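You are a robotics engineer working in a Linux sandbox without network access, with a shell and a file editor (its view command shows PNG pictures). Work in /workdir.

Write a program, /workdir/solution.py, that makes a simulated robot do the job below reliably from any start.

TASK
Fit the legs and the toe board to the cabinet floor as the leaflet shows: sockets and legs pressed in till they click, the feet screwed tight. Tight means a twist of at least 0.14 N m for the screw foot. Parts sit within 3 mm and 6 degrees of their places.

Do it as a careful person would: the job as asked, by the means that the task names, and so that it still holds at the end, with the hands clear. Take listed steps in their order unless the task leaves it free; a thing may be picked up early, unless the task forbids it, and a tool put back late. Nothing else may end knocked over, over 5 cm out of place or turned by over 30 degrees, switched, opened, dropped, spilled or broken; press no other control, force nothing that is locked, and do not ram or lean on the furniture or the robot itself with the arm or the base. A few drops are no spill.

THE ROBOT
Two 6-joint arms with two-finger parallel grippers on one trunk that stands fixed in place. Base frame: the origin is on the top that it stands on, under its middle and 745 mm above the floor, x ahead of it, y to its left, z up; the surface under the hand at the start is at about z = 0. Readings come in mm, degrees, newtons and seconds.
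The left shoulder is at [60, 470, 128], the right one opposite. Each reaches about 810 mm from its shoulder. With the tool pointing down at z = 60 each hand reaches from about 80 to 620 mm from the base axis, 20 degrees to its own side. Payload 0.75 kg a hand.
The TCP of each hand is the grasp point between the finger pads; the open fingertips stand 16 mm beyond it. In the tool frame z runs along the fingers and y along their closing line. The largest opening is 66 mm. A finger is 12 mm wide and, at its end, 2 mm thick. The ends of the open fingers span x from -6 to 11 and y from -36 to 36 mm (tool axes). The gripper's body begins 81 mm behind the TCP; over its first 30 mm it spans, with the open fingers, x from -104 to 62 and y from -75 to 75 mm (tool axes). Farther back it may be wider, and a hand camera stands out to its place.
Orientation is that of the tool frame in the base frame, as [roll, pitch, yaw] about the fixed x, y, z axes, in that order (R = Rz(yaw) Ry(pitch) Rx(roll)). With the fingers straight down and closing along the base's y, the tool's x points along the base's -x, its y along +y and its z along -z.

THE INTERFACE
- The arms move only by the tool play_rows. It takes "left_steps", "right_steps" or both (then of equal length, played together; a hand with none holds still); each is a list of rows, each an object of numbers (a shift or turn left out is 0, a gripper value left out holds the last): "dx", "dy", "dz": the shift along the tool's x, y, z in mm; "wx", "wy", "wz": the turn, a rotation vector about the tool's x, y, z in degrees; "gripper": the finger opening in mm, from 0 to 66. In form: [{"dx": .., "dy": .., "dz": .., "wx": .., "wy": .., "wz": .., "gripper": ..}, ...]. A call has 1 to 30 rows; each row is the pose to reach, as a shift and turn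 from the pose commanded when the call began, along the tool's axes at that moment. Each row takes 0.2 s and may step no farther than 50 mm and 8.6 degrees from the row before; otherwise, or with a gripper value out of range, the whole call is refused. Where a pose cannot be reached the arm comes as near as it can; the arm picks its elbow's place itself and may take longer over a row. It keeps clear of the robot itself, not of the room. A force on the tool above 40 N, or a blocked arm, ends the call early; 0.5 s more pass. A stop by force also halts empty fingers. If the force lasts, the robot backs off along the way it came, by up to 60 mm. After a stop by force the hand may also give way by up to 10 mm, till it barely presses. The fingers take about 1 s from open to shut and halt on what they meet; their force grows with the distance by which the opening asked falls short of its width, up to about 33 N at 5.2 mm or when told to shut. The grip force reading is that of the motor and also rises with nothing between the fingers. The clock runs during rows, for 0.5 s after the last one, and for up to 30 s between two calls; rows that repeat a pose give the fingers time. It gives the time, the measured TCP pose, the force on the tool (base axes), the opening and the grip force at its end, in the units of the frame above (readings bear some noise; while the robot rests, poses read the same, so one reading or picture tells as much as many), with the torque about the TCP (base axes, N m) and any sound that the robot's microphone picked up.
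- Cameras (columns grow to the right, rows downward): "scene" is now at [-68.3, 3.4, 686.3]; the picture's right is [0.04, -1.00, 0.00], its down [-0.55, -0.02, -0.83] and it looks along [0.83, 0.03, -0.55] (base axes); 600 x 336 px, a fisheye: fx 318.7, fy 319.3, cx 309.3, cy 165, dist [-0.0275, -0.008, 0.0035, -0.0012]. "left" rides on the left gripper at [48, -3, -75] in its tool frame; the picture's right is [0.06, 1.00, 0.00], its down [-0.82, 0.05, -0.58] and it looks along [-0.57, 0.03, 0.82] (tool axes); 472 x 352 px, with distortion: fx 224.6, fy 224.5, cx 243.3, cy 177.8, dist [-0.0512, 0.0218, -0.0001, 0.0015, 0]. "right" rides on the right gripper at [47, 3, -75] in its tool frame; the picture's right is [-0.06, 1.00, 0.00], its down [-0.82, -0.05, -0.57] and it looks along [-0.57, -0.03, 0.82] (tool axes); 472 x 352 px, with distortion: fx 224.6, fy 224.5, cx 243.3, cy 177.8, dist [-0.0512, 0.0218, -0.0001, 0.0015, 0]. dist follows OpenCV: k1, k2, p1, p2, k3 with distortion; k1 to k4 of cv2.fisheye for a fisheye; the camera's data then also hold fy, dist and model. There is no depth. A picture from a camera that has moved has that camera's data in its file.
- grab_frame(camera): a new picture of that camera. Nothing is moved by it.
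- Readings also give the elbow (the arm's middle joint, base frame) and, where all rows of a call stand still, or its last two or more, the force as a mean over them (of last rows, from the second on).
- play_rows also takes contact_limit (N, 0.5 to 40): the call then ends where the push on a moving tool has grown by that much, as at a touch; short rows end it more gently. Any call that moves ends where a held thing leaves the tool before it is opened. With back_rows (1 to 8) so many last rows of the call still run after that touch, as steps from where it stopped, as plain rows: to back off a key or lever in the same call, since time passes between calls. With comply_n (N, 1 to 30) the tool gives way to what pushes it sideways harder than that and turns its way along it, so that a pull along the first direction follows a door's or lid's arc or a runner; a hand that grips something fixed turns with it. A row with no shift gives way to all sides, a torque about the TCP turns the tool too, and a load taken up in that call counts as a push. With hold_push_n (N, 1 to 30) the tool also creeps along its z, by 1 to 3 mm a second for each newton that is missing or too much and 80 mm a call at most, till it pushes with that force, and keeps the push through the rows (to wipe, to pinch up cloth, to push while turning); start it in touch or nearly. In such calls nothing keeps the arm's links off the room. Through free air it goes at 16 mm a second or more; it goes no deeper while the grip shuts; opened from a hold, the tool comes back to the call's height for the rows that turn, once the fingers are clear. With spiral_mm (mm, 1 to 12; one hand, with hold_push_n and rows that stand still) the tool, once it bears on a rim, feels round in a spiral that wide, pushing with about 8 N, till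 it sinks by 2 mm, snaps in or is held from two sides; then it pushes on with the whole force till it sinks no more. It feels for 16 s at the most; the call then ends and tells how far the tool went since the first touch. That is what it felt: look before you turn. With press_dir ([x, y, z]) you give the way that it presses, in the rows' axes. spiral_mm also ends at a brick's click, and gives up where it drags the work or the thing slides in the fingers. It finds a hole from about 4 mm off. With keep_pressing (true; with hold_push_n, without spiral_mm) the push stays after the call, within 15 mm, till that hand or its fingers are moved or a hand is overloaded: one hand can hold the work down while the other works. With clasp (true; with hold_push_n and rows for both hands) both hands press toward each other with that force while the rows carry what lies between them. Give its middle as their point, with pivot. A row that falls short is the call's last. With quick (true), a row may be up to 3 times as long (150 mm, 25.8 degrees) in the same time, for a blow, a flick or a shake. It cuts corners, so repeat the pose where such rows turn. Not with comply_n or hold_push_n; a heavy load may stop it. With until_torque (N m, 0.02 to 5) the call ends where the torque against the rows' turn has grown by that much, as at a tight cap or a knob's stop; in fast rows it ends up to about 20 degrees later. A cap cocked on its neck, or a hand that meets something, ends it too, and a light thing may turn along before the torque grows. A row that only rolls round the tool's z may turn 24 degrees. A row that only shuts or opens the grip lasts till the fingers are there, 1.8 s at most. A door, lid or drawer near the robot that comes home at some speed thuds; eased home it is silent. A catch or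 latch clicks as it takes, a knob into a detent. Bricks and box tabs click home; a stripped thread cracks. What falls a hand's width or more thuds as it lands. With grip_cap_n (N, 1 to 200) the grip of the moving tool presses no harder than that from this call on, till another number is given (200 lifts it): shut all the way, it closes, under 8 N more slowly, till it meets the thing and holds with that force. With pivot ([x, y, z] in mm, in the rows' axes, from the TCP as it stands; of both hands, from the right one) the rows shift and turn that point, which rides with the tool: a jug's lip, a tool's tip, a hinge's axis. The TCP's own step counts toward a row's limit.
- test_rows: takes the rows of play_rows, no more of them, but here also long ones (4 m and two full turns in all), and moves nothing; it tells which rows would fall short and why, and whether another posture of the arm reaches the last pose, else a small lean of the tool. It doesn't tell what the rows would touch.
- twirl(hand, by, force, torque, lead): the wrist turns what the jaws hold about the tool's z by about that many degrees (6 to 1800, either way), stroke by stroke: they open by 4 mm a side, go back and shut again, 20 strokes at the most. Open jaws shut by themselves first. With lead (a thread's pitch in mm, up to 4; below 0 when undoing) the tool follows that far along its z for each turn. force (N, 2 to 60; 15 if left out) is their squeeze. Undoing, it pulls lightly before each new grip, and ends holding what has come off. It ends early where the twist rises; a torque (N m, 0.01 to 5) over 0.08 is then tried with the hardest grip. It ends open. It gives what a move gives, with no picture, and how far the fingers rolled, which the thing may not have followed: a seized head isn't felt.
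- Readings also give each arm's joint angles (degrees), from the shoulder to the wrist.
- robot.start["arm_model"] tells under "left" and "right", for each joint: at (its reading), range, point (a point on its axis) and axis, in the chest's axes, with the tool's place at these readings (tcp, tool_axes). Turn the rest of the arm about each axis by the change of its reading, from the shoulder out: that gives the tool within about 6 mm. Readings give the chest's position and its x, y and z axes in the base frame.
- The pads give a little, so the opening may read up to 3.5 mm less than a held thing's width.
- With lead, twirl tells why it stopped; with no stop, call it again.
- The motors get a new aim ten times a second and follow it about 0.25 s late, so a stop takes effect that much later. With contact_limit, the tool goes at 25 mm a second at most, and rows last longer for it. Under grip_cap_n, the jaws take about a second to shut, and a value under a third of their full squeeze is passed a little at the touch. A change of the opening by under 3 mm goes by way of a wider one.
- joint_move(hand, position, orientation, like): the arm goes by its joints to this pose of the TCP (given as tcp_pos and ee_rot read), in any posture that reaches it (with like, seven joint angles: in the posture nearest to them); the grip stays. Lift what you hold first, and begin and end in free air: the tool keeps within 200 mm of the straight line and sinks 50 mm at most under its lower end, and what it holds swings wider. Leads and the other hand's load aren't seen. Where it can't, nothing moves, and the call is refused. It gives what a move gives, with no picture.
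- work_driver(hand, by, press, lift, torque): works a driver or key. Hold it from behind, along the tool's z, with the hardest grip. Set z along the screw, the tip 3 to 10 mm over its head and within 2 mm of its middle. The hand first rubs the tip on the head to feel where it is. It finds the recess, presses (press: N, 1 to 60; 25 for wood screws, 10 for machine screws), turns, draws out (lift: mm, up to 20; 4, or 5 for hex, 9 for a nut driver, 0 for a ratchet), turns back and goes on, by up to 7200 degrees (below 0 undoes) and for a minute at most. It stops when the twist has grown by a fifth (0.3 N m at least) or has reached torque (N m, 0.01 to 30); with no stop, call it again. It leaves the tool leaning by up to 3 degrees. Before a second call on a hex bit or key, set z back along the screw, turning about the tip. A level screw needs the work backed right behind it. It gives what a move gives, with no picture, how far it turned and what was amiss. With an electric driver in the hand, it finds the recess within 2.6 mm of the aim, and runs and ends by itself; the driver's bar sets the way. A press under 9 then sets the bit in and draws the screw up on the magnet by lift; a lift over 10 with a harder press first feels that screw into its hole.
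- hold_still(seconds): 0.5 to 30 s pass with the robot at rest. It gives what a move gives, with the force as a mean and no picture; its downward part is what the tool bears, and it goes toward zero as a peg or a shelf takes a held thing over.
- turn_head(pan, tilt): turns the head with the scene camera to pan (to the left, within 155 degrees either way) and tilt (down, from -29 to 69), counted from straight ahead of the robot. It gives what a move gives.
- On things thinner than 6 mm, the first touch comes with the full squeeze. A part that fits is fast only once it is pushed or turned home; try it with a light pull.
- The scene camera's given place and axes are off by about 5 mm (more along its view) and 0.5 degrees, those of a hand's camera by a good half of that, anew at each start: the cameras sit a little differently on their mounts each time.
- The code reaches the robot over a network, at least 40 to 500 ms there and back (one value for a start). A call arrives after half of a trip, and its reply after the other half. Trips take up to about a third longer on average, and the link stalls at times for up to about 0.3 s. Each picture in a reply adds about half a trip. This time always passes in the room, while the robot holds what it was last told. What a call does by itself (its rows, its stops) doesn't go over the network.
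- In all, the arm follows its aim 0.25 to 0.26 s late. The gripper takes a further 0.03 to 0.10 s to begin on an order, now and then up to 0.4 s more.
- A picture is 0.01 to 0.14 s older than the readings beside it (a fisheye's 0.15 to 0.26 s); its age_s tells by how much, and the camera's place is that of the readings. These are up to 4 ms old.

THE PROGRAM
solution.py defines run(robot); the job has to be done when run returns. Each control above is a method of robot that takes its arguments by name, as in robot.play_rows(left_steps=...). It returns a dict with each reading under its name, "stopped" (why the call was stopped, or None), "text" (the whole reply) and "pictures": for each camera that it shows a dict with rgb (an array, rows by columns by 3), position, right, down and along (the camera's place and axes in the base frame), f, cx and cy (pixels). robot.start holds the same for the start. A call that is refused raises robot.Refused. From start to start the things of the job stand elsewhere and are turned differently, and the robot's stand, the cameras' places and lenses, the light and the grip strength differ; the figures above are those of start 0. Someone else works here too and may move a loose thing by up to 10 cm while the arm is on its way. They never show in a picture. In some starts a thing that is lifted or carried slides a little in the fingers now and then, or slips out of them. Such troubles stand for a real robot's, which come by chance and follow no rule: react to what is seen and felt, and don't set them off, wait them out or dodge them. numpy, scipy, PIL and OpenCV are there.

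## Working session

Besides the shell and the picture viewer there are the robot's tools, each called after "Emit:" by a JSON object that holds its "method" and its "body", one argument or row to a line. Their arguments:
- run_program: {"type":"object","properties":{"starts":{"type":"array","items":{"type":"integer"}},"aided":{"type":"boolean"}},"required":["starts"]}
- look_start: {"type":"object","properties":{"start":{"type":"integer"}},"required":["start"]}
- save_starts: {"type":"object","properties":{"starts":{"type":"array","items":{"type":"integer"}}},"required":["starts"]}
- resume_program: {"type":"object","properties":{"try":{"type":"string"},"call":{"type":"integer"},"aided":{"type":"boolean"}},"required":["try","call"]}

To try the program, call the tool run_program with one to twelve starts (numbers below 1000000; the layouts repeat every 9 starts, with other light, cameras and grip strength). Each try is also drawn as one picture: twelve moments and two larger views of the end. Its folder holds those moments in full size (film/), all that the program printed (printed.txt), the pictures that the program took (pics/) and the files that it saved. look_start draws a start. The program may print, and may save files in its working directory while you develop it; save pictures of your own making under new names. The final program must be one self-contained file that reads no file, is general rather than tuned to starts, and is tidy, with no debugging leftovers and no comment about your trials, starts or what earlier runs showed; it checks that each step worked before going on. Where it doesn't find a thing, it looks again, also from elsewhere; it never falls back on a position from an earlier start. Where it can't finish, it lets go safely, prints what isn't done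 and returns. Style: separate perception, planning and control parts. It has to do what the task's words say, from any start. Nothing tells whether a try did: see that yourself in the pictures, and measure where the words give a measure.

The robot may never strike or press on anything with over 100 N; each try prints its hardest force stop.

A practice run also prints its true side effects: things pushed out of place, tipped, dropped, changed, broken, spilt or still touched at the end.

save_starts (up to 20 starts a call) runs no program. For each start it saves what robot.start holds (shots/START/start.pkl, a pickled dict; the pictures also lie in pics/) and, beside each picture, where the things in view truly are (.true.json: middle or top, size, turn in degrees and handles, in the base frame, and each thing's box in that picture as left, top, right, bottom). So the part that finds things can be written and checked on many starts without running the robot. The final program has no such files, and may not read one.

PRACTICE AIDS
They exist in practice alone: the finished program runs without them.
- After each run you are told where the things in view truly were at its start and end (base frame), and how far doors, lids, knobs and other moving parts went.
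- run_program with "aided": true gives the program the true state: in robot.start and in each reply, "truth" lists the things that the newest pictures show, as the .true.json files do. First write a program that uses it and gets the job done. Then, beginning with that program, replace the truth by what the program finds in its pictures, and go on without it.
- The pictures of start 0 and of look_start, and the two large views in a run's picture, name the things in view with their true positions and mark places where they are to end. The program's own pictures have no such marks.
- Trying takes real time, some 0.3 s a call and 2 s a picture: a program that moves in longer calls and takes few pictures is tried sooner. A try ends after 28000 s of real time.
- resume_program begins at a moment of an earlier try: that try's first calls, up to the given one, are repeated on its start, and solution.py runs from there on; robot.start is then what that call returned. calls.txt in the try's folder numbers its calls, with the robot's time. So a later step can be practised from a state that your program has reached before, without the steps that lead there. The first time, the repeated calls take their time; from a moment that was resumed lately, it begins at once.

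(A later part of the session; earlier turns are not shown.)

```bash
cd /workdir; cat src/g_plan.py src/h_arm.py
```

```text
# ======================================================================================
# Planning: what goes where, how to hold it, and which way to move
# ======================================================================================

PAD = np.array([3.5, 0, 10.0])  # the middle of the finger pads, in tool axes
DOWNWARD = np.diag([-1.0, 1, -1])
OPEN = 66.0
# Balls along the upper arm, its knee and the forearm: (link, share of its length, radius).
LINK_BALLS = ([(0, share, 16) for share in np.arange(0.25, 0.9, 0.05)] + [(1, 0, 35), (1, 1, 35)]
              + [(2, share, 35) for share in np.arange(1, 8) / 7])


class Handling(typing.NamedTuple):
    pinch: float    # height of the pads over the part's origin
    width: float    # what the fingers close on
    opening: float  # of the fingers that go round it
    rise: float     # how far the hand goes straight up from a grasp
    seat: float     # height of the origin over the panel when it is put in
    entry: float    # how much higher it is when it first touches
    tip: float      # height over the origin of what touches first
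    host: str       # what it goes into


HANDLING = {
    "socket": Handling(15.5, 42, OPEN, 32, 0, PEG, -PEG, "panel"),
    "leg": Handling(45, 32, 54, 42, SOCKET_FLOOR, SOCKET_HEIGHT - SOCKET_FLOOR, 0, "socket"),
    "clip": Handling(9, 43, 62, 30, SOCKET_HEIGHT, 46, 0, "leg"),
    "foot": Handling(7.5, 47, 64, 34, 83, 8, -STEM, "leg"),
    "board": Handling(62, 12, 40, 40, SOCKET_HEIGHT + CHANNEL_FLOOR, RING - CHANNEL_FLOOR, 0, "clip"),
}
TIGHT_SEAT, PITCH, TURNS = 74.5, 3.0, 3.0
HOVER = 12.0
NEAR_HOLES = (0, 1)
# A clip that is stood on its channel tips over onto its ring.
TIPPING = {"clip": turned(np.eye(4), attitude(RESTS["clip"][0]), np.array([-34, 0, -CHANNEL_DROP]))}


class Scene:
    """What is known to be where. fitted holds the parts that are in, by kind and hole."""

    def __init__(self):
        self.jig, self.easels, self.parts, self.fitted = [], [], [], {}

    @property
    def frame(self):
        return self.jig[0].T

    def things(self, *left_out):
        return [thing for thing in self.jig + self.easels + self.parts if thing not in left_out]

    def landmarks(self):
        return self.jig + list(self.fitted.values())

    def loose(self, kind):
        return [part for part in self.parts if part.kind == kind and part not in self.fitted.values()]

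    def hosts(self, kind, hole):
        """The parts that a part goes into or over."""
        holes = NEAR_HOLES if kind == "board" else [hole]
        return [self.fitted[HANDLING[kind].host, hole] for hole in holes if kind != "socket"]

    def seat(self, kind, hole):
        x, y = HOLES[hole]
        if kind == "board":
            x, y = x + CHANNEL_X, 0
        return self.frame @ pose((x, y, HANDLING[kind].seat))


def lined_up(target, hosts):
    """A part's pose at its seat, shifted to where the mouths of its hosts truly are."""
    if len(hosts) == 2:
        left, right = (apply(inverse(target), apply(host.T, (CHANNEL_X, 0, RING))) for host in hosts)
        return target @ pose(((left[0] + right[0]) / 2, 0, 0), rot_z(math.atan((right[0] - left[0]) / (left[1] - right[1]))))
    for host in hosts:
        target = shifted(target, (apply(host.T, host.shape.high[2] * UP) - target[:3, 3]) * [1, 1, 0])
    return target


def leaning(point, azimuth, tilt):
    """The tool's pose with its pads at a point, the fingers tilted from straight down toward an azimuth."""
    return pose(point, rot_z(azimuth) @ rot([0, -tilt, 0]) @ DOWNWARD) @ pose(-PAD)


def twins(kind):
    """The turns that leave a part as it was."""
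    count = 36 if kind in ROUND else 2 if kind == "board" else 1
    return np.array([pose(R=rot_z(2 * math.pi * i / count)) for i in range(count)])


def grasps(kind):
    """Tool poses in the part's frame, one of each family of twins."""
    azimuths = {"clip": [a + b for a in (0, 180) for b in range(-40, 41, 10)], "board": [90]}.get(kind, [0])
    return np.array([leaning(HANDLING[kind].pinch * UP, math.radians(azimuth), math.radians(tilt))
                     for azimuth in azimuths for tilt in range(-150, 151, 6)])


def hand_balls(opening):
    """Middles, in tool axes, and radii of balls that outline the hand."""
    sections = [(16, -1.5, 8.4, 0, 2, -3), (4, -6, 11, 1, 7, 0), (-8, -10, 13, 2.5, 12, 0), (-21, -15, 16, 4, 18, 0),
                (-40, -22, 26, 6, 30, 0), (-60, -29, 26, 7, 36, 0)]
    balls = [(x, side * (opening / 2 + y), z, radius) for z, back, front, inner, outer, radius in sections
             for x in (back, front) for y in (inner, outer) for side in (1, -1)]
    balls += [(x, y, -81, 2) for x in np.linspace(-104, 62, 6) for y in np.linspace(-75, 75, 5)]
    balls += [(x, y, -111, 2) for x in (-104, 62) for y in (-75, 0, 75)]
    balls = np.array(balls + [(50, 0, -77, 15), (0, 0, -145, 45)], float)
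    return balls[:, :3], balls[:, 3]


def arm_balls(chain, q, opening, load=()):
    """Middles and radii of balls that outline the arm, the hand and a load given as points in tool axes."""
    middles, radii = hand_balls(opening)
    middles, T, joints = np.vstack([middles, *load]), chain.tool(q), chain.skeleton(q)
    hand = middles @ T[..., :3, :3].swapaxes(-1, -2) + T[..., None, :3, 3]
    links = [joints[..., i, :] + share * (joints[..., i + 1, :] - joints[..., i, :]) for i, share, _ in LINK_BALLS]
    radii = np.r_[radii, np.zeros(len(middles) - len(radii)), [radius for _, _, radius in LINK_BALLS]]
    return np.concatenate([hand, np.stack(links, -2)], -2), radii


def clearance(middles, radii, things, enough=30.0):
    """The least distance, up to enough, from each set of balls to the things."""
    points, radii = middles.reshape(-1, 3), np.broadcast_to(radii, middles.shape[:-1]).ravel()
    room = np.full(len(points), enough)
    for thing in things:
        skin = apply(thing.T, thing.shape.skin)
        near = np.flatnonzero(points[:, 2] - radii < skin[:, 2].max() + enough)
        excess = np.maximum(skin.min(0) - points[near], points[near] - skin.max(0)).max(1)
        near = near[excess - radii[near] < enough]
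        room[near] = np.minimum(room[near], thing.distance(points[near]) - radii[near])
    return room.reshape(middles.shape[:-1]).min(-1)


def ramp(value, least, ample):
    """A cost that is infinite below least (or for NaN), 1 there, and 0 from ample on."""
    return np.where(value >= least, (np.maximum(ample - value, 0) / (ample - least)) ** 2, np.inf)


def strain(chain, q):
    """How awkward postures are: near a stretched elbow, a straight wrist or the end of a joint's range."""
    _, lift, fold, twist, pitch, roll = np.moveaxis(np.degrees(q), -1, 0)
    return (ramp(fold - math.degrees(chain.bend), 20, 38) + ramp(pitch, 19, 34) + ramp(-pitch, -118, -100)
            + ramp(-lift, -66, -58) + ramp(-np.abs(twist), -130, -10) + ramp(-np.abs(roll), -165, -20))


def effort(chain, tools, opening, things, rise=0.0):
    """The cost of bringing the tool to each pose from straight above; infinite where it cannot be done."""
    heights = np.linspace(0, rise, 3 if rise else 1)
    q = chain.solve(np.stack([pose(h * UP) @ tools for h in heights], -3))
    cost = strain(chain, q).mean(-1) + 0.6 * (1 + tools[..., 2, 2])
    possible = np.isfinite(cost)
    if possible.any():
        cost[possible] += 1.5 * ramp(clearance(*arm_balls(chain, q[possible], opening), things).min(-1), 4, 20)
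    return cost


class Move(typing.NamedTuple):
    """One arm takes a part with the tool at grasp, in the part's frame, and brings it to the pose target."""
    cost: float
    hand: str
    part: Thing
    grasp: np.ndarray
    target: np.ndarray
    last: bool


class Planner:
    REGRASP = 3.0  # the cost of setting a part down on the way

    def __init__(self, scene, chains):
        self.scene, self.chains = scene, chains

    def options(self, hand, part, T, choice, seated=False):
        """For the part at T and each grasp of a choice, the least cost and the twin that has it."""
        handling, turns = HANDLING[part.kind], twins(part.kind)
        rise = handling.entry + HOVER if seated else handling.rise
        tools = T @ turns[None] @ choice[:, None]
        level = (np.abs(tools[..., 2, 1]) < 0.3) & (tools[..., 2, 2] < -0.25)
        cost = np.full(level.shape, np.inf)
        things = self.scene.things(part) + [Thing(part.kind, part.shape, T)]
        cost[level] = effort(self.chains[hand], tools[level], handling.opening, things, rise)
        cost += 10 * tools[..., 2, 1] ** 2
        return cost.min(1), turns[cost.argmin(1)]

    def stopovers(self, part, lying=False):
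        """Poses in which the part can be set down on the panel, between the arms."""
        rests = [rest for rest in RESTS[part.kind] if 45 < abs(rest[0]) < 135] if lying else [(0, 0)]
        plain = part.kind in ROUND and not lying
        poses = []
        for x, y in ((-70, 0), (-60, -35), (-60, 35), (-15, 0), (-5, -50), (-5, 50), (35, 0)):
            for rest, yaw in itertools.product(rests, [0] if plain else range(0, 360, 45) if lying else (-15, 0, 15, 30)):
                R = attitude(rest, math.radians(yaw))
                T = self.scene.frame @ pose((x, y, stand_height(part.kind, R)), R)
                others = [thing for thing in self.scene.parts if thing is not part]
                if clearance(apply(T, part.shape.skin), 0, others) > 15:
                    poses.append(T)
        return poses if part.kind != "board" else []

    def first_move(self, parts, seat, direct=False):
        """The first move of the cheapest way to bring one of the parts to the seat, or None."""
        model, choice = parts[0], grasps(parts[0].kind)

        def survey(part, T, seated=False):
            return part, T, {hand: self.options(hand, part, T, choice, seated) for hand in self.chains}

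        def best_move(sources, targets):
            moves = []
            for (part, _, here), (rest, (_, T, there)), hand in itertools.product(sources, targets, self.chains):
                cost = here[hand][0] + there[hand][0] + rest
                i = cost.argmin()
                take, leave = here[hand][1][i], there[hand][1][i]
                moves.append(Move(cost[i], hand, part, take @ choice[i], T @ leave @ inverse(take), rest == 0))
            return min(moves, key=lambda move: move.cost)

        sources, targets = [survey(part, part.T) for part in parts], [(0, survey(model, seat, not direct))]
        move = best_move(sources, targets)
        for lying in () if direct else (False, True):
            if move.cost > self.REGRASP + 1.5 and not (lying and np.isfinite(move.cost)):
                further = []
                for T in self.stopovers(model, lying):
                    put = survey(model, T)
                    left = survey(model, T @ TIPPING[model.kind]) if model.kind in TIPPING and not lying else put
                    further.append((best_move([left], targets).cost + self.REGRASP, put))
                targets += further
                move = best_move(sources, targets)
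        return move if np.isfinite(move.cost) else None

    def best_target(self, hand, part, grasp, poses, seated=False):
        """Of some poses and their twins the one where the held part is best brought, or None."""
        found = [(*self.options(hand, part, T, grasp[None], seated), T) for T in poses]
        cost, twin, T = min(found, key=lambda option: option[0][0], default=([np.inf], None, None))
        return T @ twin[0] if np.isfinite(cost[0]) else None

    def route(self, hand, start, goal, opening, things, load=(), lowest=0.0):
        """Joint readings from start to the tool pose goal: up by the shoulder as far as needed, across and down."""
        chain = self.chains[hand]
        ends = np.array([start, chain.solve(goal)])
        if not np.isfinite(ends).all():
            raise Trouble(f"the {hand} arm cannot reach {goal[:3, 3].round()}")
        places, routes = chain.tool(ends)[:, :3, 3], []
        for height in (0, 90, 110, 130, 150, 175, 200, 240, 290, 350):
            raised = ends.copy()
            raised[:, 1] -= np.maximum(max(height, lowest) - places[:, 2], 0) / np.hypot(*(places - chain.shoulder)[:, :2].T)
            path = spaced(chain, [ends[0], *raised, ends[1]], 12)
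            room = clearance(*arm_balls(chain, path, opening, load), things)
            gone = 12 * np.arange(len(path))
            wanted = np.minimum(22, np.minimum(room[0] + 0.15 * gone, room[-1] + 0.15 * gone[::-1]) - 2)
            routes.append(((room - wanted).min(), room.min() - min(room[0], 3), [*raised, ends[1]]))
            if routes[-1][0] >= 0:
                break
        _, spare, corners = max(routes, key=lambda route: min(route[0], 0))
        if spare < -1:
            raise Trouble(f"no clear way for the {hand} arm to {goal[:3, 3].round()}")
        return spaced(chain, [start, *corners], 30)

    def strokes(self, part, T):
        """The best way to turn a round part at T about its axis: the hand, its tilt and its range of azimuths."""
        azimuths, tilts = np.radians(np.arange(-180, 181, 5)), np.radians(np.arange(0, 67, 6))
        handling, ways = HANDLING[part.kind], []
        for hand, chain in self.chains.items():
            point = apply(T, handling.pinch * UP)
            toward = math.atan2(*(point - chain.shoulder)[1::-1])
            tools = np.array([[leaning(point, toward + azimuth, tilt) for azimuth in azimuths] for tilt in tilts])
            cost = effort(chain, tools, handling.opening, self.scene.things(part), 10)
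            for tilt, costs in zip(tilts, cost):
                for fine, run in itertools.groupby(zip(azimuths, costs), key=lambda step: step[1] < 2.6):
                    run = np.array(list(run))
                    if fine and len(run) > 4:
                        worth = (run[-1, 0] - run[0, 0]) / (1 + 0.3 * run[:, 1].mean())
                        ways.append((worth, hand, tilt, toward + run[-1, 0], toward + run[0, 0]))
        if not ways:
            raise Trouble(f"no hand can turn the {part.kind}")
        return max(ways)[1:]


def spaced(chain, corners, stride):
    """Postures along straight joint moves between the corners, the tool about a stride from one to the next."""
    path = []
    for a, b in zip(corners, corners[1:]):
        step = gap(chain.tool(b), chain.tool(a))
        length = max(np.linalg.norm(step[:3]), 260 * np.linalg.norm(step[3:]), 150 * np.abs(b - a).max())
        path += list(np.linspace(a, b, 1 + math.ceil(length / stride - 0.01))[1:])
    return np.array(path or corners[-1:])


# ======================================================================================
# Control: one arm
# ======================================================================================

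class Arm:
    """Moves an arm to true poses. aim holds the commanded joint angles, which lead the read ones (q) by sag and friction.

    load is the part in the fingers, and hold its pose in the tool's frame.
    """

    SAG = np.radians([0.22, 0.2, 0.22, 0.9, 0.45, 5.0])  # per N m
    PLAY = np.radians([0.085, 0.115, 0.1, 0.13, 0.18, 0.08])
    PLAY_UNDER_LOAD = np.radians([0, 0.1, 0.08, 0, 0, 0])  # per N m

    def __init__(self, robot, hand):
        self.robot, self.hand = robot, hand
        self.chain = Chain(robot.start, hand)
        self.signs = np.ones(6) if hand == "left" else np.array([-1, 1, 1, -1, 1, -1])
        self.load, self.hold, self.sounds = None, None, []
        self.take(robot.start)
        self.aim, self.in_step = self.q.copy(), False
        self.bias, self.heading = np.zeros((2, 6)), np.zeros(6, int)
        self.read_mount = inverse(self.read_pose) @ View(robot.start["pictures"][hand]).T
        self.mount, self.seen_at = self.read_mount.copy(), None

    @property
    def T(self):
        return self.chain.tool(self.q)

    def take(self, reply):
        hand = self.hand
        self.opening, self.stopped = reply[hand + "_grip_width"], reply.get("stopped")
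        self.force, self.moment = np.array(reply[hand + "_wrist_force"]), np.array(reply[hand + "_moment"])
        angles = Rotation.from_euler("xyz", reply[hand + "_ee_rot"], degrees=True)
        self.read_pose = pose(reply[hand + "_tcp_pos"], angles.as_matrix())
        self.q = self.sharpened(self.signs * np.radians(reply[hand + "_joint angles"])[JOINTS], self.read_pose)
        if reply.get("heard"):
            self.sounds.append(str(reply["heard"]))
        if self.load is not None:
            self.load.T = self.T @ self.hold

    def heard(self, *words):
        return any(word in sound for word in words for sound in self.sounds)

    def sharpened(self, q, T):
        """The rounded joint readings q, brought into line with the read pose T."""
        now, J = self.chain.jacobian(q)
        J = J * LEVER[:, None]
        return q + np.linalg.solve(J.T @ J + 900 * np.eye(6), J.T @ (gap(T, now) * LEVER))

    def lag(self, q, heading):
        """Reading minus command for joints that come to rest at q; heading is 1 for those that rose, else 0."""
        load = self.chain.weight_torques(q)
        play = self.PLAY + self.PLAY_UNDER_LOAD * np.abs(load)
        return self.SAG * load + (1 - 2 * heading) * play + self.bias[heading, np.arange(6)]

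    def yielding(self, q, force):
        """How much the commands must lead the readings for the tool to push with a force."""
        return self.SAG * (self.chain.jacobian(q)[1][:3].T @ force) / 1000

    def paced(self, aims):
        """The commands, with more between them wherever a row would be too long."""
        rows, waiting = [self.aim], list(aims)[::-1]
        while waiting:
            step = gap(self.chain.links(waiting[-1])[0], self.chain.links(rows[-1])[0])
            if np.linalg.norm(step[:3]) > 46 or np.linalg.norm(step[3:]) > math.radians(8.3):
                waiting.append((rows[-1] + waiting[-1]) / 2)
            else:
                rows.append(waiting.pop())
        return rows[1:]

    def send(self, aims, grip=None, **options):
        """Plays commanded joint angles as rows. A stop that was not asked for is a trouble."""
        aims = self.paced(aims)
        for first in range(0, len(aims), 30):
            origin, rows = inverse(self.chain.links(self.aim)[0]), []
            for aim in aims[first:first + 30]:
                step = origin @ self.chain.links(aim)[0]
                values = np.r_[step[:3, 3], np.degrees(rot_log(step[:3, :3]))].round(4).tolist()
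                rows.append(dict(zip(("dx", "dy", "dz", "wx", "wy", "wz"), values)))
                if grip is not None:
                    rows[-1]["gripper"] = float(grip)
            try:
                self.take(self.robot.play_rows(**{self.hand + "_steps": rows}, **options))
            except self.robot.Refused as refusal:
                self.in_step = False
                raise Trouble(f"the {self.hand} arm refused a move: {refusal}") from None
            self.aim = aims[first + len(rows) - 1].copy()
            if self.stopped:
                self.aim, self.in_step = self.q.copy(), False
                if not options:
                    raise Trouble(f"the {self.hand} arm {self.stopped}")
                return

    def ease_to(self, aim, rows=3):
        self.send([*np.linspace(self.aim, aim, rows + 1)[1:], aim])

    def follow(self, path, grip=None, rest=1, force=None, **options):
        """Takes the joints through the readings in path, pushing with a force. In free air it learns how they lag."""
        aims, expected = [self.aim], self.q
        for q in path:
            moving = np.abs(q - expected) > 3e-4
            self.heading = np.where(moving, q > expected, self.heading).astype(int)
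            aim = q - self.lag(q, self.heading)
            aims.append(np.where(moving, aim, aims[-1]) if force is None else aim + self.yielding(q, force))
            expected = np.where(moving, q, expected)
        far = np.abs(path[-1] - self.q) > 0.02
        self.send(aims[1:] + aims[-1:] * rest, grip, **options)
        if force is None and rest and self.in_step:
            self.bias[self.heading, np.arange(6)] += 0.15 * far * np.clip(self.q - path[-1], -0.01, 0.01)

    def postures(self, poses):
        path = self.chain.solve(np.array(poses))
        if not np.isfinite(path).all():
            raise Trouble(f"the {self.hand} arm cannot reach {poses[-1][:3, 3].round()}")
        return path

    def line(self, start, goal, stride):
        twist = gap(goal, start)
        count = 1 + int(max(np.linalg.norm(twist[:3]), 230 * np.linalg.norm(twist[3:])) / stride)
        return list(self.postures([nudged(start, twist * (i + 1) / count) for i in range(count)]))

    def glide(self, goal, stride=10.0, **options):
        self.follow(self.line(self.T, goal, stride), **options)

    def settle(self, goal, across, height, point=PAD, tries=4):
        """Corrects the arm till a point of the tool is near enough to where it is at the goal."""
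        for _ in range(tries):
            miss = apply(goal, point) - apply(self.T, point)
            if np.hypot(*miss[:2]) < across and abs(miss[2]) < height:
                break
            if miss[2] > height:
                above = shifted(goal, 7 * UP)
                self.follow(self.line(self.T, above, 6) + self.line(above, shifted(goal, 0.5 * UP), 3))
            else:
                miss[2] *= miss[2] < -height / 2
                J = self.chain.jacobian(self.q)[1]
                self.ease_to(self.aim + np.linalg.solve(J.T @ (J * LEVER[:, None] ** 2) + 400 * np.eye(6), J[:3].T @ miss), 1)

    def bear(self, goal, push, rows=3):
        """Commands the tool down to the goal, and beyond by as much as makes it push with so many newtons."""
        q, deeper = self.postures([goal, shifted(goal, -5 * UP)])
        self.heading = (deeper > q).astype(int)
        lag = self.lag(q, self.heading)
        lag[[0, 3, 5]] = (self.SAG * self.chain.weight_torques(q))[[0, 3, 5]]
        self.ease_to(q - lag + self.yielding(q, -push * UP), rows)

    def relax(self):
        """Takes all push off the tool."""
        self.ease_to(self.q - self.SAG * self.chain.weight_torques(self.q))

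    def grip(self, opening):
        self.send([self.aim] * 2, opening)

    def resync(self):
        """In free air, commands the pose where the arm rests, so that the command is known again after a stop."""
        T, like = self.chain.links(self.q)[0], np.insert(np.degrees(self.q * self.signs), 2, 0.0)
        angles = Rotation.from_matrix(T[:3, :3]).as_euler("xyz", degrees=True)
        self.aim = self.q.copy()
        try:
            self.take(self.robot.joint_move(hand=self.hand, position=T[:3, 3].tolist(), orientation=angles.tolist(),
                                            like=like.tolist()))
            self.in_step = not self.stopped
        except self.robot.Refused:
            self.in_step = False

    def picture(self):
        """A picture of the hand camera, placed where the kinematics put it."""
        view = View(self.robot.grab_frame(camera=self.hand)["pictures"][self.hand])
        self.q = self.sharpened(self.q, view.T @ inverse(self.read_mount))
        view.T = self.T @ self.mount
        mask_fingers(view, self.mount, self.opening)
        return view

    def set_mount(self, mount):
        """Takes a better mount of the camera, and keeps the camera where it was known to be."""
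        tip = self.chain.ends()[1] @ self.mount @ inverse(mount)
        self.chain.errors[6:12], self.mount = gap(tip, np.eye(4)), mount

    def look(self, scene, free=(), draws=1000):
        """Fits a new picture to the landmarks and the free things. A good fit also corrects the kinematics."""
        view, T = self.picture(), self.T
        self.chain.drift(1e3 if self.seen_at is None else np.linalg.norm(gap(T, self.seen_at) * LEVER))
        self.seen_at = T
        wanted = scene.landmarks() + list(free)
        fit = Fit(view, scene.things(), self.chain.tool_cov(self.q), free, wanted, T[:3, 3]).solve(draws)
        if fit.support()[0] > 0.4:
            self.chain.learn(self.q, view.T @ inverse(self.mount), fit.cov[:6, :6])
        return fit
```

```bash
cd /workdir; cat src/i_skills.py src/j_job.py
```

```text
# ======================================================================================
# Control: looking, carrying and putting in
# ======================================================================================

WORK_AREA = ((-230, -520), (210, 510))  # round the panel, in its axes
LOOSENESS = {"socket": spread(0.6, (1, 1, 0)), "leg": spread(0.6, (1.2, 1.2, 0)), "clip": spread(0.8, (1, 1, 2))}
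TIGHTENING = 0.22  # N m, with a margin over the 0.14 that is asked


class Lost(Trouble):
    """A part is not where it was thought to be."""


class Worker:
    """The robot's skills. Each checks its outcome and raises Trouble if that is wrong."""

    def __init__(self, robot):
        self.robot, self.scene = robot, Scene()
        self.arms = {hand: Arm(robot, hand) for hand in ("right", "left")}
        self.planner = Planner(self.scene, {hand: arm.chain for hand, arm in self.arms.items()})
        self.parked = set()

    # ----- free moves -----

    def go(self, arm, goal, opening=None, lowest=0.0):
        if not arm.in_step:
            arm.resync()
        load = [] if arm.load is None else [apply(arm.hold, arm.load.shape.skin)]
        width = arm.opening if opening is None else max(opening, arm.opening)
        path = self.planner.route(arm.hand, arm.q, goal, width, self.scene.things(arm.load), load, lowest)
        self.parked.discard(arm.hand)
        last = np.linspace(path[-2] if len(path) > 1 else arm.q, path[-1], 3)[1:]
        arm.follow([*path[:-1], *last], opening, rest=2)

    def park(self, arm, lowest=0.0):
        if arm.hand not in self.parked:
            azimuth = math.radians(15) * np.sign(arm.chain.shoulder[1])
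            point = arm.chain.shoulder * [1, 1, 0] + rot_z(azimuth) @ [340, 0, 240]
            self.go(arm, leaning(point, azimuth, math.radians(15)), lowest=lowest)
            self.parked.add(arm.hand)

    def use(self, hand):
        """The arm of that hand, with the other one out of its way."""
        for other in self.arms.values():
            if other.hand != hand:
                self.park(other)
        return self.arms[hand]

    # ----- looking -----

    def head_view(self, pan, tilt):
        self.robot.turn_head(pan=float(pan), tilt=float(np.clip(tilt, -29, 69)))
        self.robot.hold_still(seconds=0.5)
        view = View(self.robot.grab_frame(camera="scene")["pictures"]["scene"])
        for arm in self.arms.values():
            middles, radii = arm_balls(arm.chain, arm.q, arm.opening)
            view.hide(np.vstack([middles, arm.chain.shoulder - 60 * UP]), np.r_[radii + 20, 120])
        return view

    def overview(self, pan=0.0, tilt=0.0):
        """A head picture of the bench, aligned to the jig."""
        toward = self.scene.frame[:3, 3] - self.robot.start["pictures"]["scene"]["position"]
        view = self.head_view(math.degrees(math.atan2(toward[1], toward[0])) + pan,
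                              math.degrees(math.atan2(-toward[2], np.hypot(*toward[:2]))) + 7 + tilt)
        Fit(view, self.scene.things(), np.diag(spread(10, 0.8) ** 2), wanted=self.scene.landmarks()).solve(2000)
        return view

    def work_area(self):
        corners = apply(self.scene.frame, [(*xy, 0) for xy in itertools.product(*zip(*WORK_AREA))])[:, :2]
        return corners.min(0), corners.max(0)

    def survey(self):
        """Finds the jig, the leaflet's easel and the parts."""
        scene = self.scene
        for arm in self.arms.values():
            self.park(arm, lowest=310)
        views = (self.head_view(pan, tilt) for tilt in (55, 40) for pan in (0, 30, -30))
        frame = next((T for T in map(find_panel, views) if T is not None), None)
        if frame is None:
            raise Trouble("the panel is not to be seen")
        scene.jig = jig_at(frame)
        for pan, tilt in ((0, 0), (12, 6), (-12, -6)):
            if not scene.easels or self.missing():
                view = self.overview(pan, tilt)
                finder = Finder(view, scene.jig, scene.easels + scene.parts)
                easels = finder.find({"easel": 1 - len(scene.easels)}, ((50, -500), (400, 500)))
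                parts = finder.find(self.missing(), self.work_area())
                scene.easels, scene.parts = scene.easels + easels, scene.parts + parts
                for thing in easels + parts:
                    refit(view, scene.things(), thing, (0, math.pi) if thing in easels else (0,))

    def missing(self):
        lacking = {kind: count - sum(part.kind == kind for part in self.scene.parts) for kind, count in KIT.items()}
        return {kind: count for kind, count in lacking.items() if count > 0}

    def calibrate(self, hand):
        """Shows the hand camera the jig from several sides, to learn where the fingers truly are."""
        arm, side = self.use(hand), np.sign(self.arms[hand].chain.shoulder[1])
        tour = [((-100, 230, 170), -15, 0), ((-80, 140, 140), 45, 8), ((10, 150, 130), -30, 32), ((-40, 50, 110), 10, 42),
                ((-60, 260, 150), 20, 15), ((40, 230, 140), 0, 30), ((-90, 180, 150), -40, 5)]
        views = []
        for point, azimuth, tilt in tour:
            point = apply(self.scene.frame, np.multiply(point, [1, side, 1]))
            azimuth = math.atan2(*(point - arm.chain.shoulder)[1::-1]) + side * math.radians(azimuth)
            goal = leaning(point, azimuth, math.radians(tilt))
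            if len(views) < 4 and np.isfinite(effort(arm.chain, goal[None], OPEN, self.scene.things())[0]):
                self.go(arm, goal, OPEN, lowest=0 if views else 220)
                fit = arm.look(self.scene, draws=4000)
                if fit.support()[0] > 0.4:
                    views.append((fit.view, arm.opening))
                    arm.set_mount(fit_mount(views, arm.read_mount))
        if len(views) < 3:
            raise Trouble(f"the {hand} hand's camera does not recognise the jig")

    def spot(self, arm, part, doubt=None):
        """Refits a part that the fingers do not hold."""
        before, part.doubt = part.T, part.doubt if doubt is None else doubt
        for widen in (1, 2.5):
            part.T, part.doubt = before, part.doubt * widen
            support, count = arm.look(self.scene, [part], 1500).support(part)
            if support > SEEN and count > 15:
                part.doubt = np.minimum(part.doubt, spread(1.5, 2))
                return
        part.T = before
        raise Lost(f"the {part.kind} is not to be seen at {before[:3, 3].round()}")

    def inspect(self, arm, hosts=()):
        """Refits the part in the fingers, together with those it is to go into."""
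        part, before = arm.load, [host.T for host in hosts]
        for doubt in (spread(1.5, 2.5), spread(4, 10)):
            part.T, part.doubt = arm.T @ arm.hold, doubt
            for host, T in zip(hosts, before):
                host.T, host.doubt = T, LOOSENESS[host.kind]
            if arm.look(self.scene, [part, *hosts]).support(part)[0] > SEEN:
                arm.hold = inverse(arm.T) @ part.T
                return
        raise Lost(f"the {part.kind} is not to be seen in the fingers")

    # ----- taking and letting go -----

    def clasp(self, arm, part, goal):
        """From above, brings the open fingers to the goal and shuts them on the part."""
        handling = HANDLING[part.kind]
        arm.glide(shifted(goal, 2 * UP))
        arm.settle(goal, 1.3, 1.8)
        hold = inverse(arm.T) @ part.T
        arm.grip(0)
        if not handling.width - 4.5 < arm.opening < handling.width + 10:
            raise Trouble(f"the fingers shut to {arm.opening:.0f} mm on the {part.kind}")
        hold[1, 3] -= apply(hold, handling.pinch * UP)[1]
        arm.load, arm.hold, arm.sounds = part, hold, []

    def reach_for(self, arm, part, grasp):
        """Goes over a part, finds it and grips it."""
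        handling = HANDLING[part.kind]
        for _ in range(3):
            expected = part.p.copy()
            self.go(arm, shifted(part.T @ grasp, handling.rise * UP), handling.opening)
            self.spot(arm, part)
            if np.linalg.norm(part.p - expected) < 7:
                break
        self.clasp(arm, part, part.T @ grasp)

    def pick(self, arm, part, grasp):
        self.reach_for(arm, part, grasp)
        arm.glide(shifted(arm.T, HANDLING[part.kind].rise * UP), 8, rest=0)

    def release(self, arm, rise):
        opening = HANDLING[arm.load.kind].opening
        arm.relax()
        arm.load, T = None, arm.T
        arm.grip(opening)
        arm.glide(shifted(T, rise * UP), rest=2)

    def put_down(self, arm, target):
        """Stands the held part on a flat top."""
        part, rise = arm.load, HANDLING[arm.load.kind].rise
        self.go(arm, shifted(target, HOVER * UP) @ inverse(arm.hold))
        self.inspect(arm)
        goal = target @ inverse(arm.hold)
        arm.glide(shifted(goal, 4 * UP), 5)
        arm.bear(shifted(goal, -1.0 * UP), 1.0, 4)
        if part.p[2] > target[2, 3] + 1.5:
            arm.bear(shifted(goal, -2.0 * UP), 3.0)
        rest = shifted(target, (part.p - target[:3, 3]) * [1, 1, 0])
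        self.release(arm, rise)
        tips = part.kind in TIPPING and rest[2, 2] > 0.99
        part.T = rest @ TIPPING[part.kind] if tips else rest
        self.spot(arm, part, resting_doubt(part.kind, part.T, 3))

    # ----- putting in -----

    def start_in(self, arm, target, hosts):
        """Brings the held part over its seat and feels it in."""
        part, handling = arm.load, HANDLING[arm.load.kind]
        self.go(arm, shifted(target, (handling.entry + HOVER) * UP) @ inverse(arm.hold))
        for attempt, offset in enumerate([(0, 0)] * 3 + [(1.5, 0), (-1.5, 0), (0, 1.5), (0, -1.5), (2.8, 0), (-2.8, 0)]):
            if attempt in (0, 2, 5):
                self.inspect(arm, hosts)
            toward = math.atan2(*(target[:3, 3] - arm.chain.shoulder)[1::-1])
            goal = shifted(lined_up(target, hosts), rot_z(toward) @ [*offset, 0]) @ inverse(arm.hold)
            ready = shifted(goal, (handling.entry + 3) * UP)
            arm.glide(ready, 5)
            arm.settle(ready, 0.9, 2.0, apply(arm.hold, handling.tip * UP))
            arm.bear(shifted(goal, (handling.entry - 6) * UP), 2, 4)
            if part.p[2] - target[2, 3] < handling.entry - (4.5 if part.kind == "board" else 1.8):
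                return
            arm.glide(shifted(ready, 6 * UP), 5, rest=2 * (attempt in (1, 4)))
        raise Trouble(f"the {part.kind} does not go in")

    def press(self, arm, goal):
        """Presses the held part home, harder and harder till it clicks."""
        trim = np.zeros(3)
        for push in (3, 8, 14, 20, 26, 31, 34):
            clicked = arm.heard("snap", "click")
            arm.bear(shifted(goal, trim), push)
            trim -= (apply(arm.T, PAD) - apply(goal, PAD)) * [0.8, 0.8, 0]
            if clicked:
                break
        return arm.heard("snap", "click")

    def lower(self, arm, goal, depth):
        """Slides the held part down to the goal, which lies about so much below."""
        trim = np.zeros(3)
        for height in np.linspace(depth, 0, 2 + int(depth / 14))[1:]:
            arm.bear(shifted(goal, trim + height * UP), 1.0)
            trim -= (apply(arm.T, PAD) - apply(goal, PAD)) * [0.5, 0.5, 0]
        for push in (3, 6):
            if (arm.T - goal)[2, 3] > 2.5:
                arm.bear(shifted(goal, trim), push)

    def put_in(self, arm, target, hosts):
        """Fits the held part at the target, lets go and looks at it."""
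        part, handling = arm.load, HANDLING[arm.load.kind]
        self.start_in(arm, target, hosts)
        goal = (lined_up(target, hosts) if part.kind == "board" else target) @ inverse(arm.hold)
        if part.kind in ("socket", "leg"):
            if not self.press(arm, goal):
                raise Trouble(f"the {part.kind} does not click")
        else:
            self.lower(arm, goal, handling.entry - 6)
        self.release(arm, handling.rise)
        part.T = target
        self.spot(arm, part, spread(1.5, (1.5, 1.5, 0 if part.kind in ROUND else 4)))
        if part.p[2] - target[2, 3] > 3:
            raise Trouble(f"the {part.kind} stands too high")

    # ----- turning what is in -----

    def sweep(self, arm, centre, tilt, start, end, sink=0.0, step=7.8, **options):
        """Swings the tool round an upright axis through the centre, from one azimuth to another."""
        shares = np.linspace(0, 1, 2 + int(abs(end - start) / math.radians(step)))[1:]
        poses = [leaning(centre - sink * share * UP, start + (end - start) * share, tilt) for share in shares]
        arm.follow(arm.postures(poses), **options)

    def stroke(self, arm, centre, tilt, start, end, push=0.0, **options):
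        """Grips the foot at the centre, turns it and opens again. Gives the angle turned and whether it was stopped."""
        handling = HANDLING["foot"]
        arm.settle(leaning(centre, start, tilt), 2.0, 2.5, tries=3)
        arm.grip(0)
        if abs(arm.opening - handling.width) > 5:
            raise Trouble(f"the fingers shut to {arm.opening:.0f} mm on the foot")
        if push:
            arm.bear(leaning(centre, start, tilt), push)
        before = arm.T
        self.sweep(arm, centre, tilt, start, end, PITCH * (start - end) / (2 * math.pi), force=-push * UP, **options)
        stopped = bool(arm.stopped)
        angle = start - end + wrap(end - start - math.atan2(*np.cross(before[:3, 1], arm.T[:3, 1])[2:], before[:3, 1] @ arm.T[:3, 1]))
        if push:
            arm.relax()
        arm.grip(handling.opening)
        return angle, stopped

    def screw(self, hole):
        """Turns a foot down in strokes and tightens it. It is pressed meanwhile, or its leg would turn along."""
        foot, seat, handling = self.scene.fitted["foot", hole], self.scene.seat("foot", hole), HANDLING["foot"]
        hand, tilt, start, end = self.planner.strokes(foot, seat)
        arm, left = self.use(hand), 2 * math.pi * TURNS

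        def centre():
            return apply(seat, (TIGHT_SEAT - handling.seat + PITCH * max(left, 0) / (2 * math.pi) + handling.pinch) * UP)

        def approach(azimuth):
            self.go(arm, leaning(centre() + 22 * UP, azimuth, tilt), handling.opening)
            self.spot(arm, foot, spread((2, 2, 3), (1.5, 1.5, 0)))
            arm.glide(leaning(centre(), azimuth, tilt), 6)

        approach(start)
        while left > 0.15:
            last = max(end, start - left - 0.1)
            left -= self.stroke(arm, centre(), tilt, start, last)[0]
            if left > 0.15:
                self.sweep(arm, centre(), tilt, last, start)
        middle, half = (start + end) / 2, min((start - end) / 2, 0.5)
        self.sweep(arm, centre(), tilt, last, middle + half)
        for push in (12, 16, 20, 24, 24, 24):
            tight = self.stroke(arm, centre(), tilt, middle + half, middle - half, push, step=4, until_torque=TIGHTENING)[1]
            if tight:
                break
            self.sweep(arm, centre(), tilt, middle - half, middle + half)
        arm.glide(shifted(arm.T, 25 * UP), rest=2)
        foot.T = shifted(seat, (TIGHT_SEAT - handling.seat) * UP)
        self.spot(arm, foot, spread((2, 2, 2), (1.5, 1.5, 0)))
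        if not tight or foot.p[2] > self.scene.frame[2, 3] + TIGHT_SEAT + 2:
            raise Trouble("the foot is not tight")
        return arm

    def adjust(self, part, target):
        """Grips a part that is in and brings it to a pose close by."""
        move = self.planner.first_move([part], target, direct=True)
        if move is None:
            raise Trouble(f"no hand can shift the {part.kind}")
        arm = self.use(move.hand)
        self.reach_for(arm, part, move.grasp)
        twist = gap(move.target, part.T) * [1, 1, 0, 1, 1, 1]
        count = 2 + int(np.linalg.norm(twist[3:]) / 0.1)
        poses = [nudged(part.T, twist * (i + 1) / count) @ inverse(arm.hold) for i in range(count)]
        arm.follow(arm.postures(poses), force=np.zeros(3))
        arm.settle(poses[-1], 0.8, 5)
        self.release(arm, HANDLING[part.kind].rise)
        self.spot(arm, part, spread(1.5, (1.5, 1.5, 0 if part.kind in ROUND else 4)))


# ======================================================================================
# The job, in the leaflet's order
# ======================================================================================

STEPS = ([("socket", hole) for hole in (2, 0, 3, 1)] + [("leg", hole) for hole in (3, 1, 2, 0)]
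         + [("clip", hole) for hole in NEAR_HOLES] + [("foot", hole) for hole in (3, 1, 2, 0)] + [("board", 0)])


class Job:
    def __init__(self, robot):
        self.worker = Worker(robot)
        self.scene, self.planner = self.worker.scene, self.worker.planner

    def install(self, kind, hole):
        worker, scene = self.worker, self.scene
        seat = scene.seat(kind, hole)
        for _ in range(4):
            move = self.planner.first_move(scene.loose(kind), seat)
            if move is None:
                raise Trouble(f"no way to bring a {kind} to its place")
            arm = worker.use(move.hand)
            worker.pick(arm, move.part, move.grasp)
            if move.last:
                worker.put_in(arm, move.target, scene.hosts(kind, hole))
                scene.fitted[kind, hole] = move.part
                return
            worker.put_down(arm, move.target)

    def tighten(self, hole):
        worker, scene = self.worker, self.scene
        arm, foot = worker.screw(hole), scene.fitted["foot", hole]
        clip = scene.fitted.get(("clip", hole))
        if clip is not None:
            clip.doubt = spread(1, (1, 1, 8))
            refit(arm.look(scene).view, scene.things(), clip, np.radians(np.arange(0, 360, 20)))
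        upright = shifted(scene.seat("foot", hole), (TIGHT_SEAT - HANDLING["foot"].seat) * UP)
        for _ in range(3):
            if np.hypot(*(foot.p - upright[:3, 3])[:2]) > 1.6:
                worker.adjust(foot, upright)
        for _ in range(3):
            if clip is not None and abs(yaw_of(inverse(scene.frame) @ clip.T)) > math.radians(2.5):
                worker.adjust(clip, scene.seat("clip", hole))

    def run(self, steps=STEPS):
        self.worker.survey()
        for hand in ("left", "right"):
            self.worker.calibrate(hand)
        for kind, hole in steps:
            self.install(kind, hole)
            if kind == "foot":
                self.tighten(hole)
        for arm in self.worker.arms.values():
            self.worker.park(arm)
```

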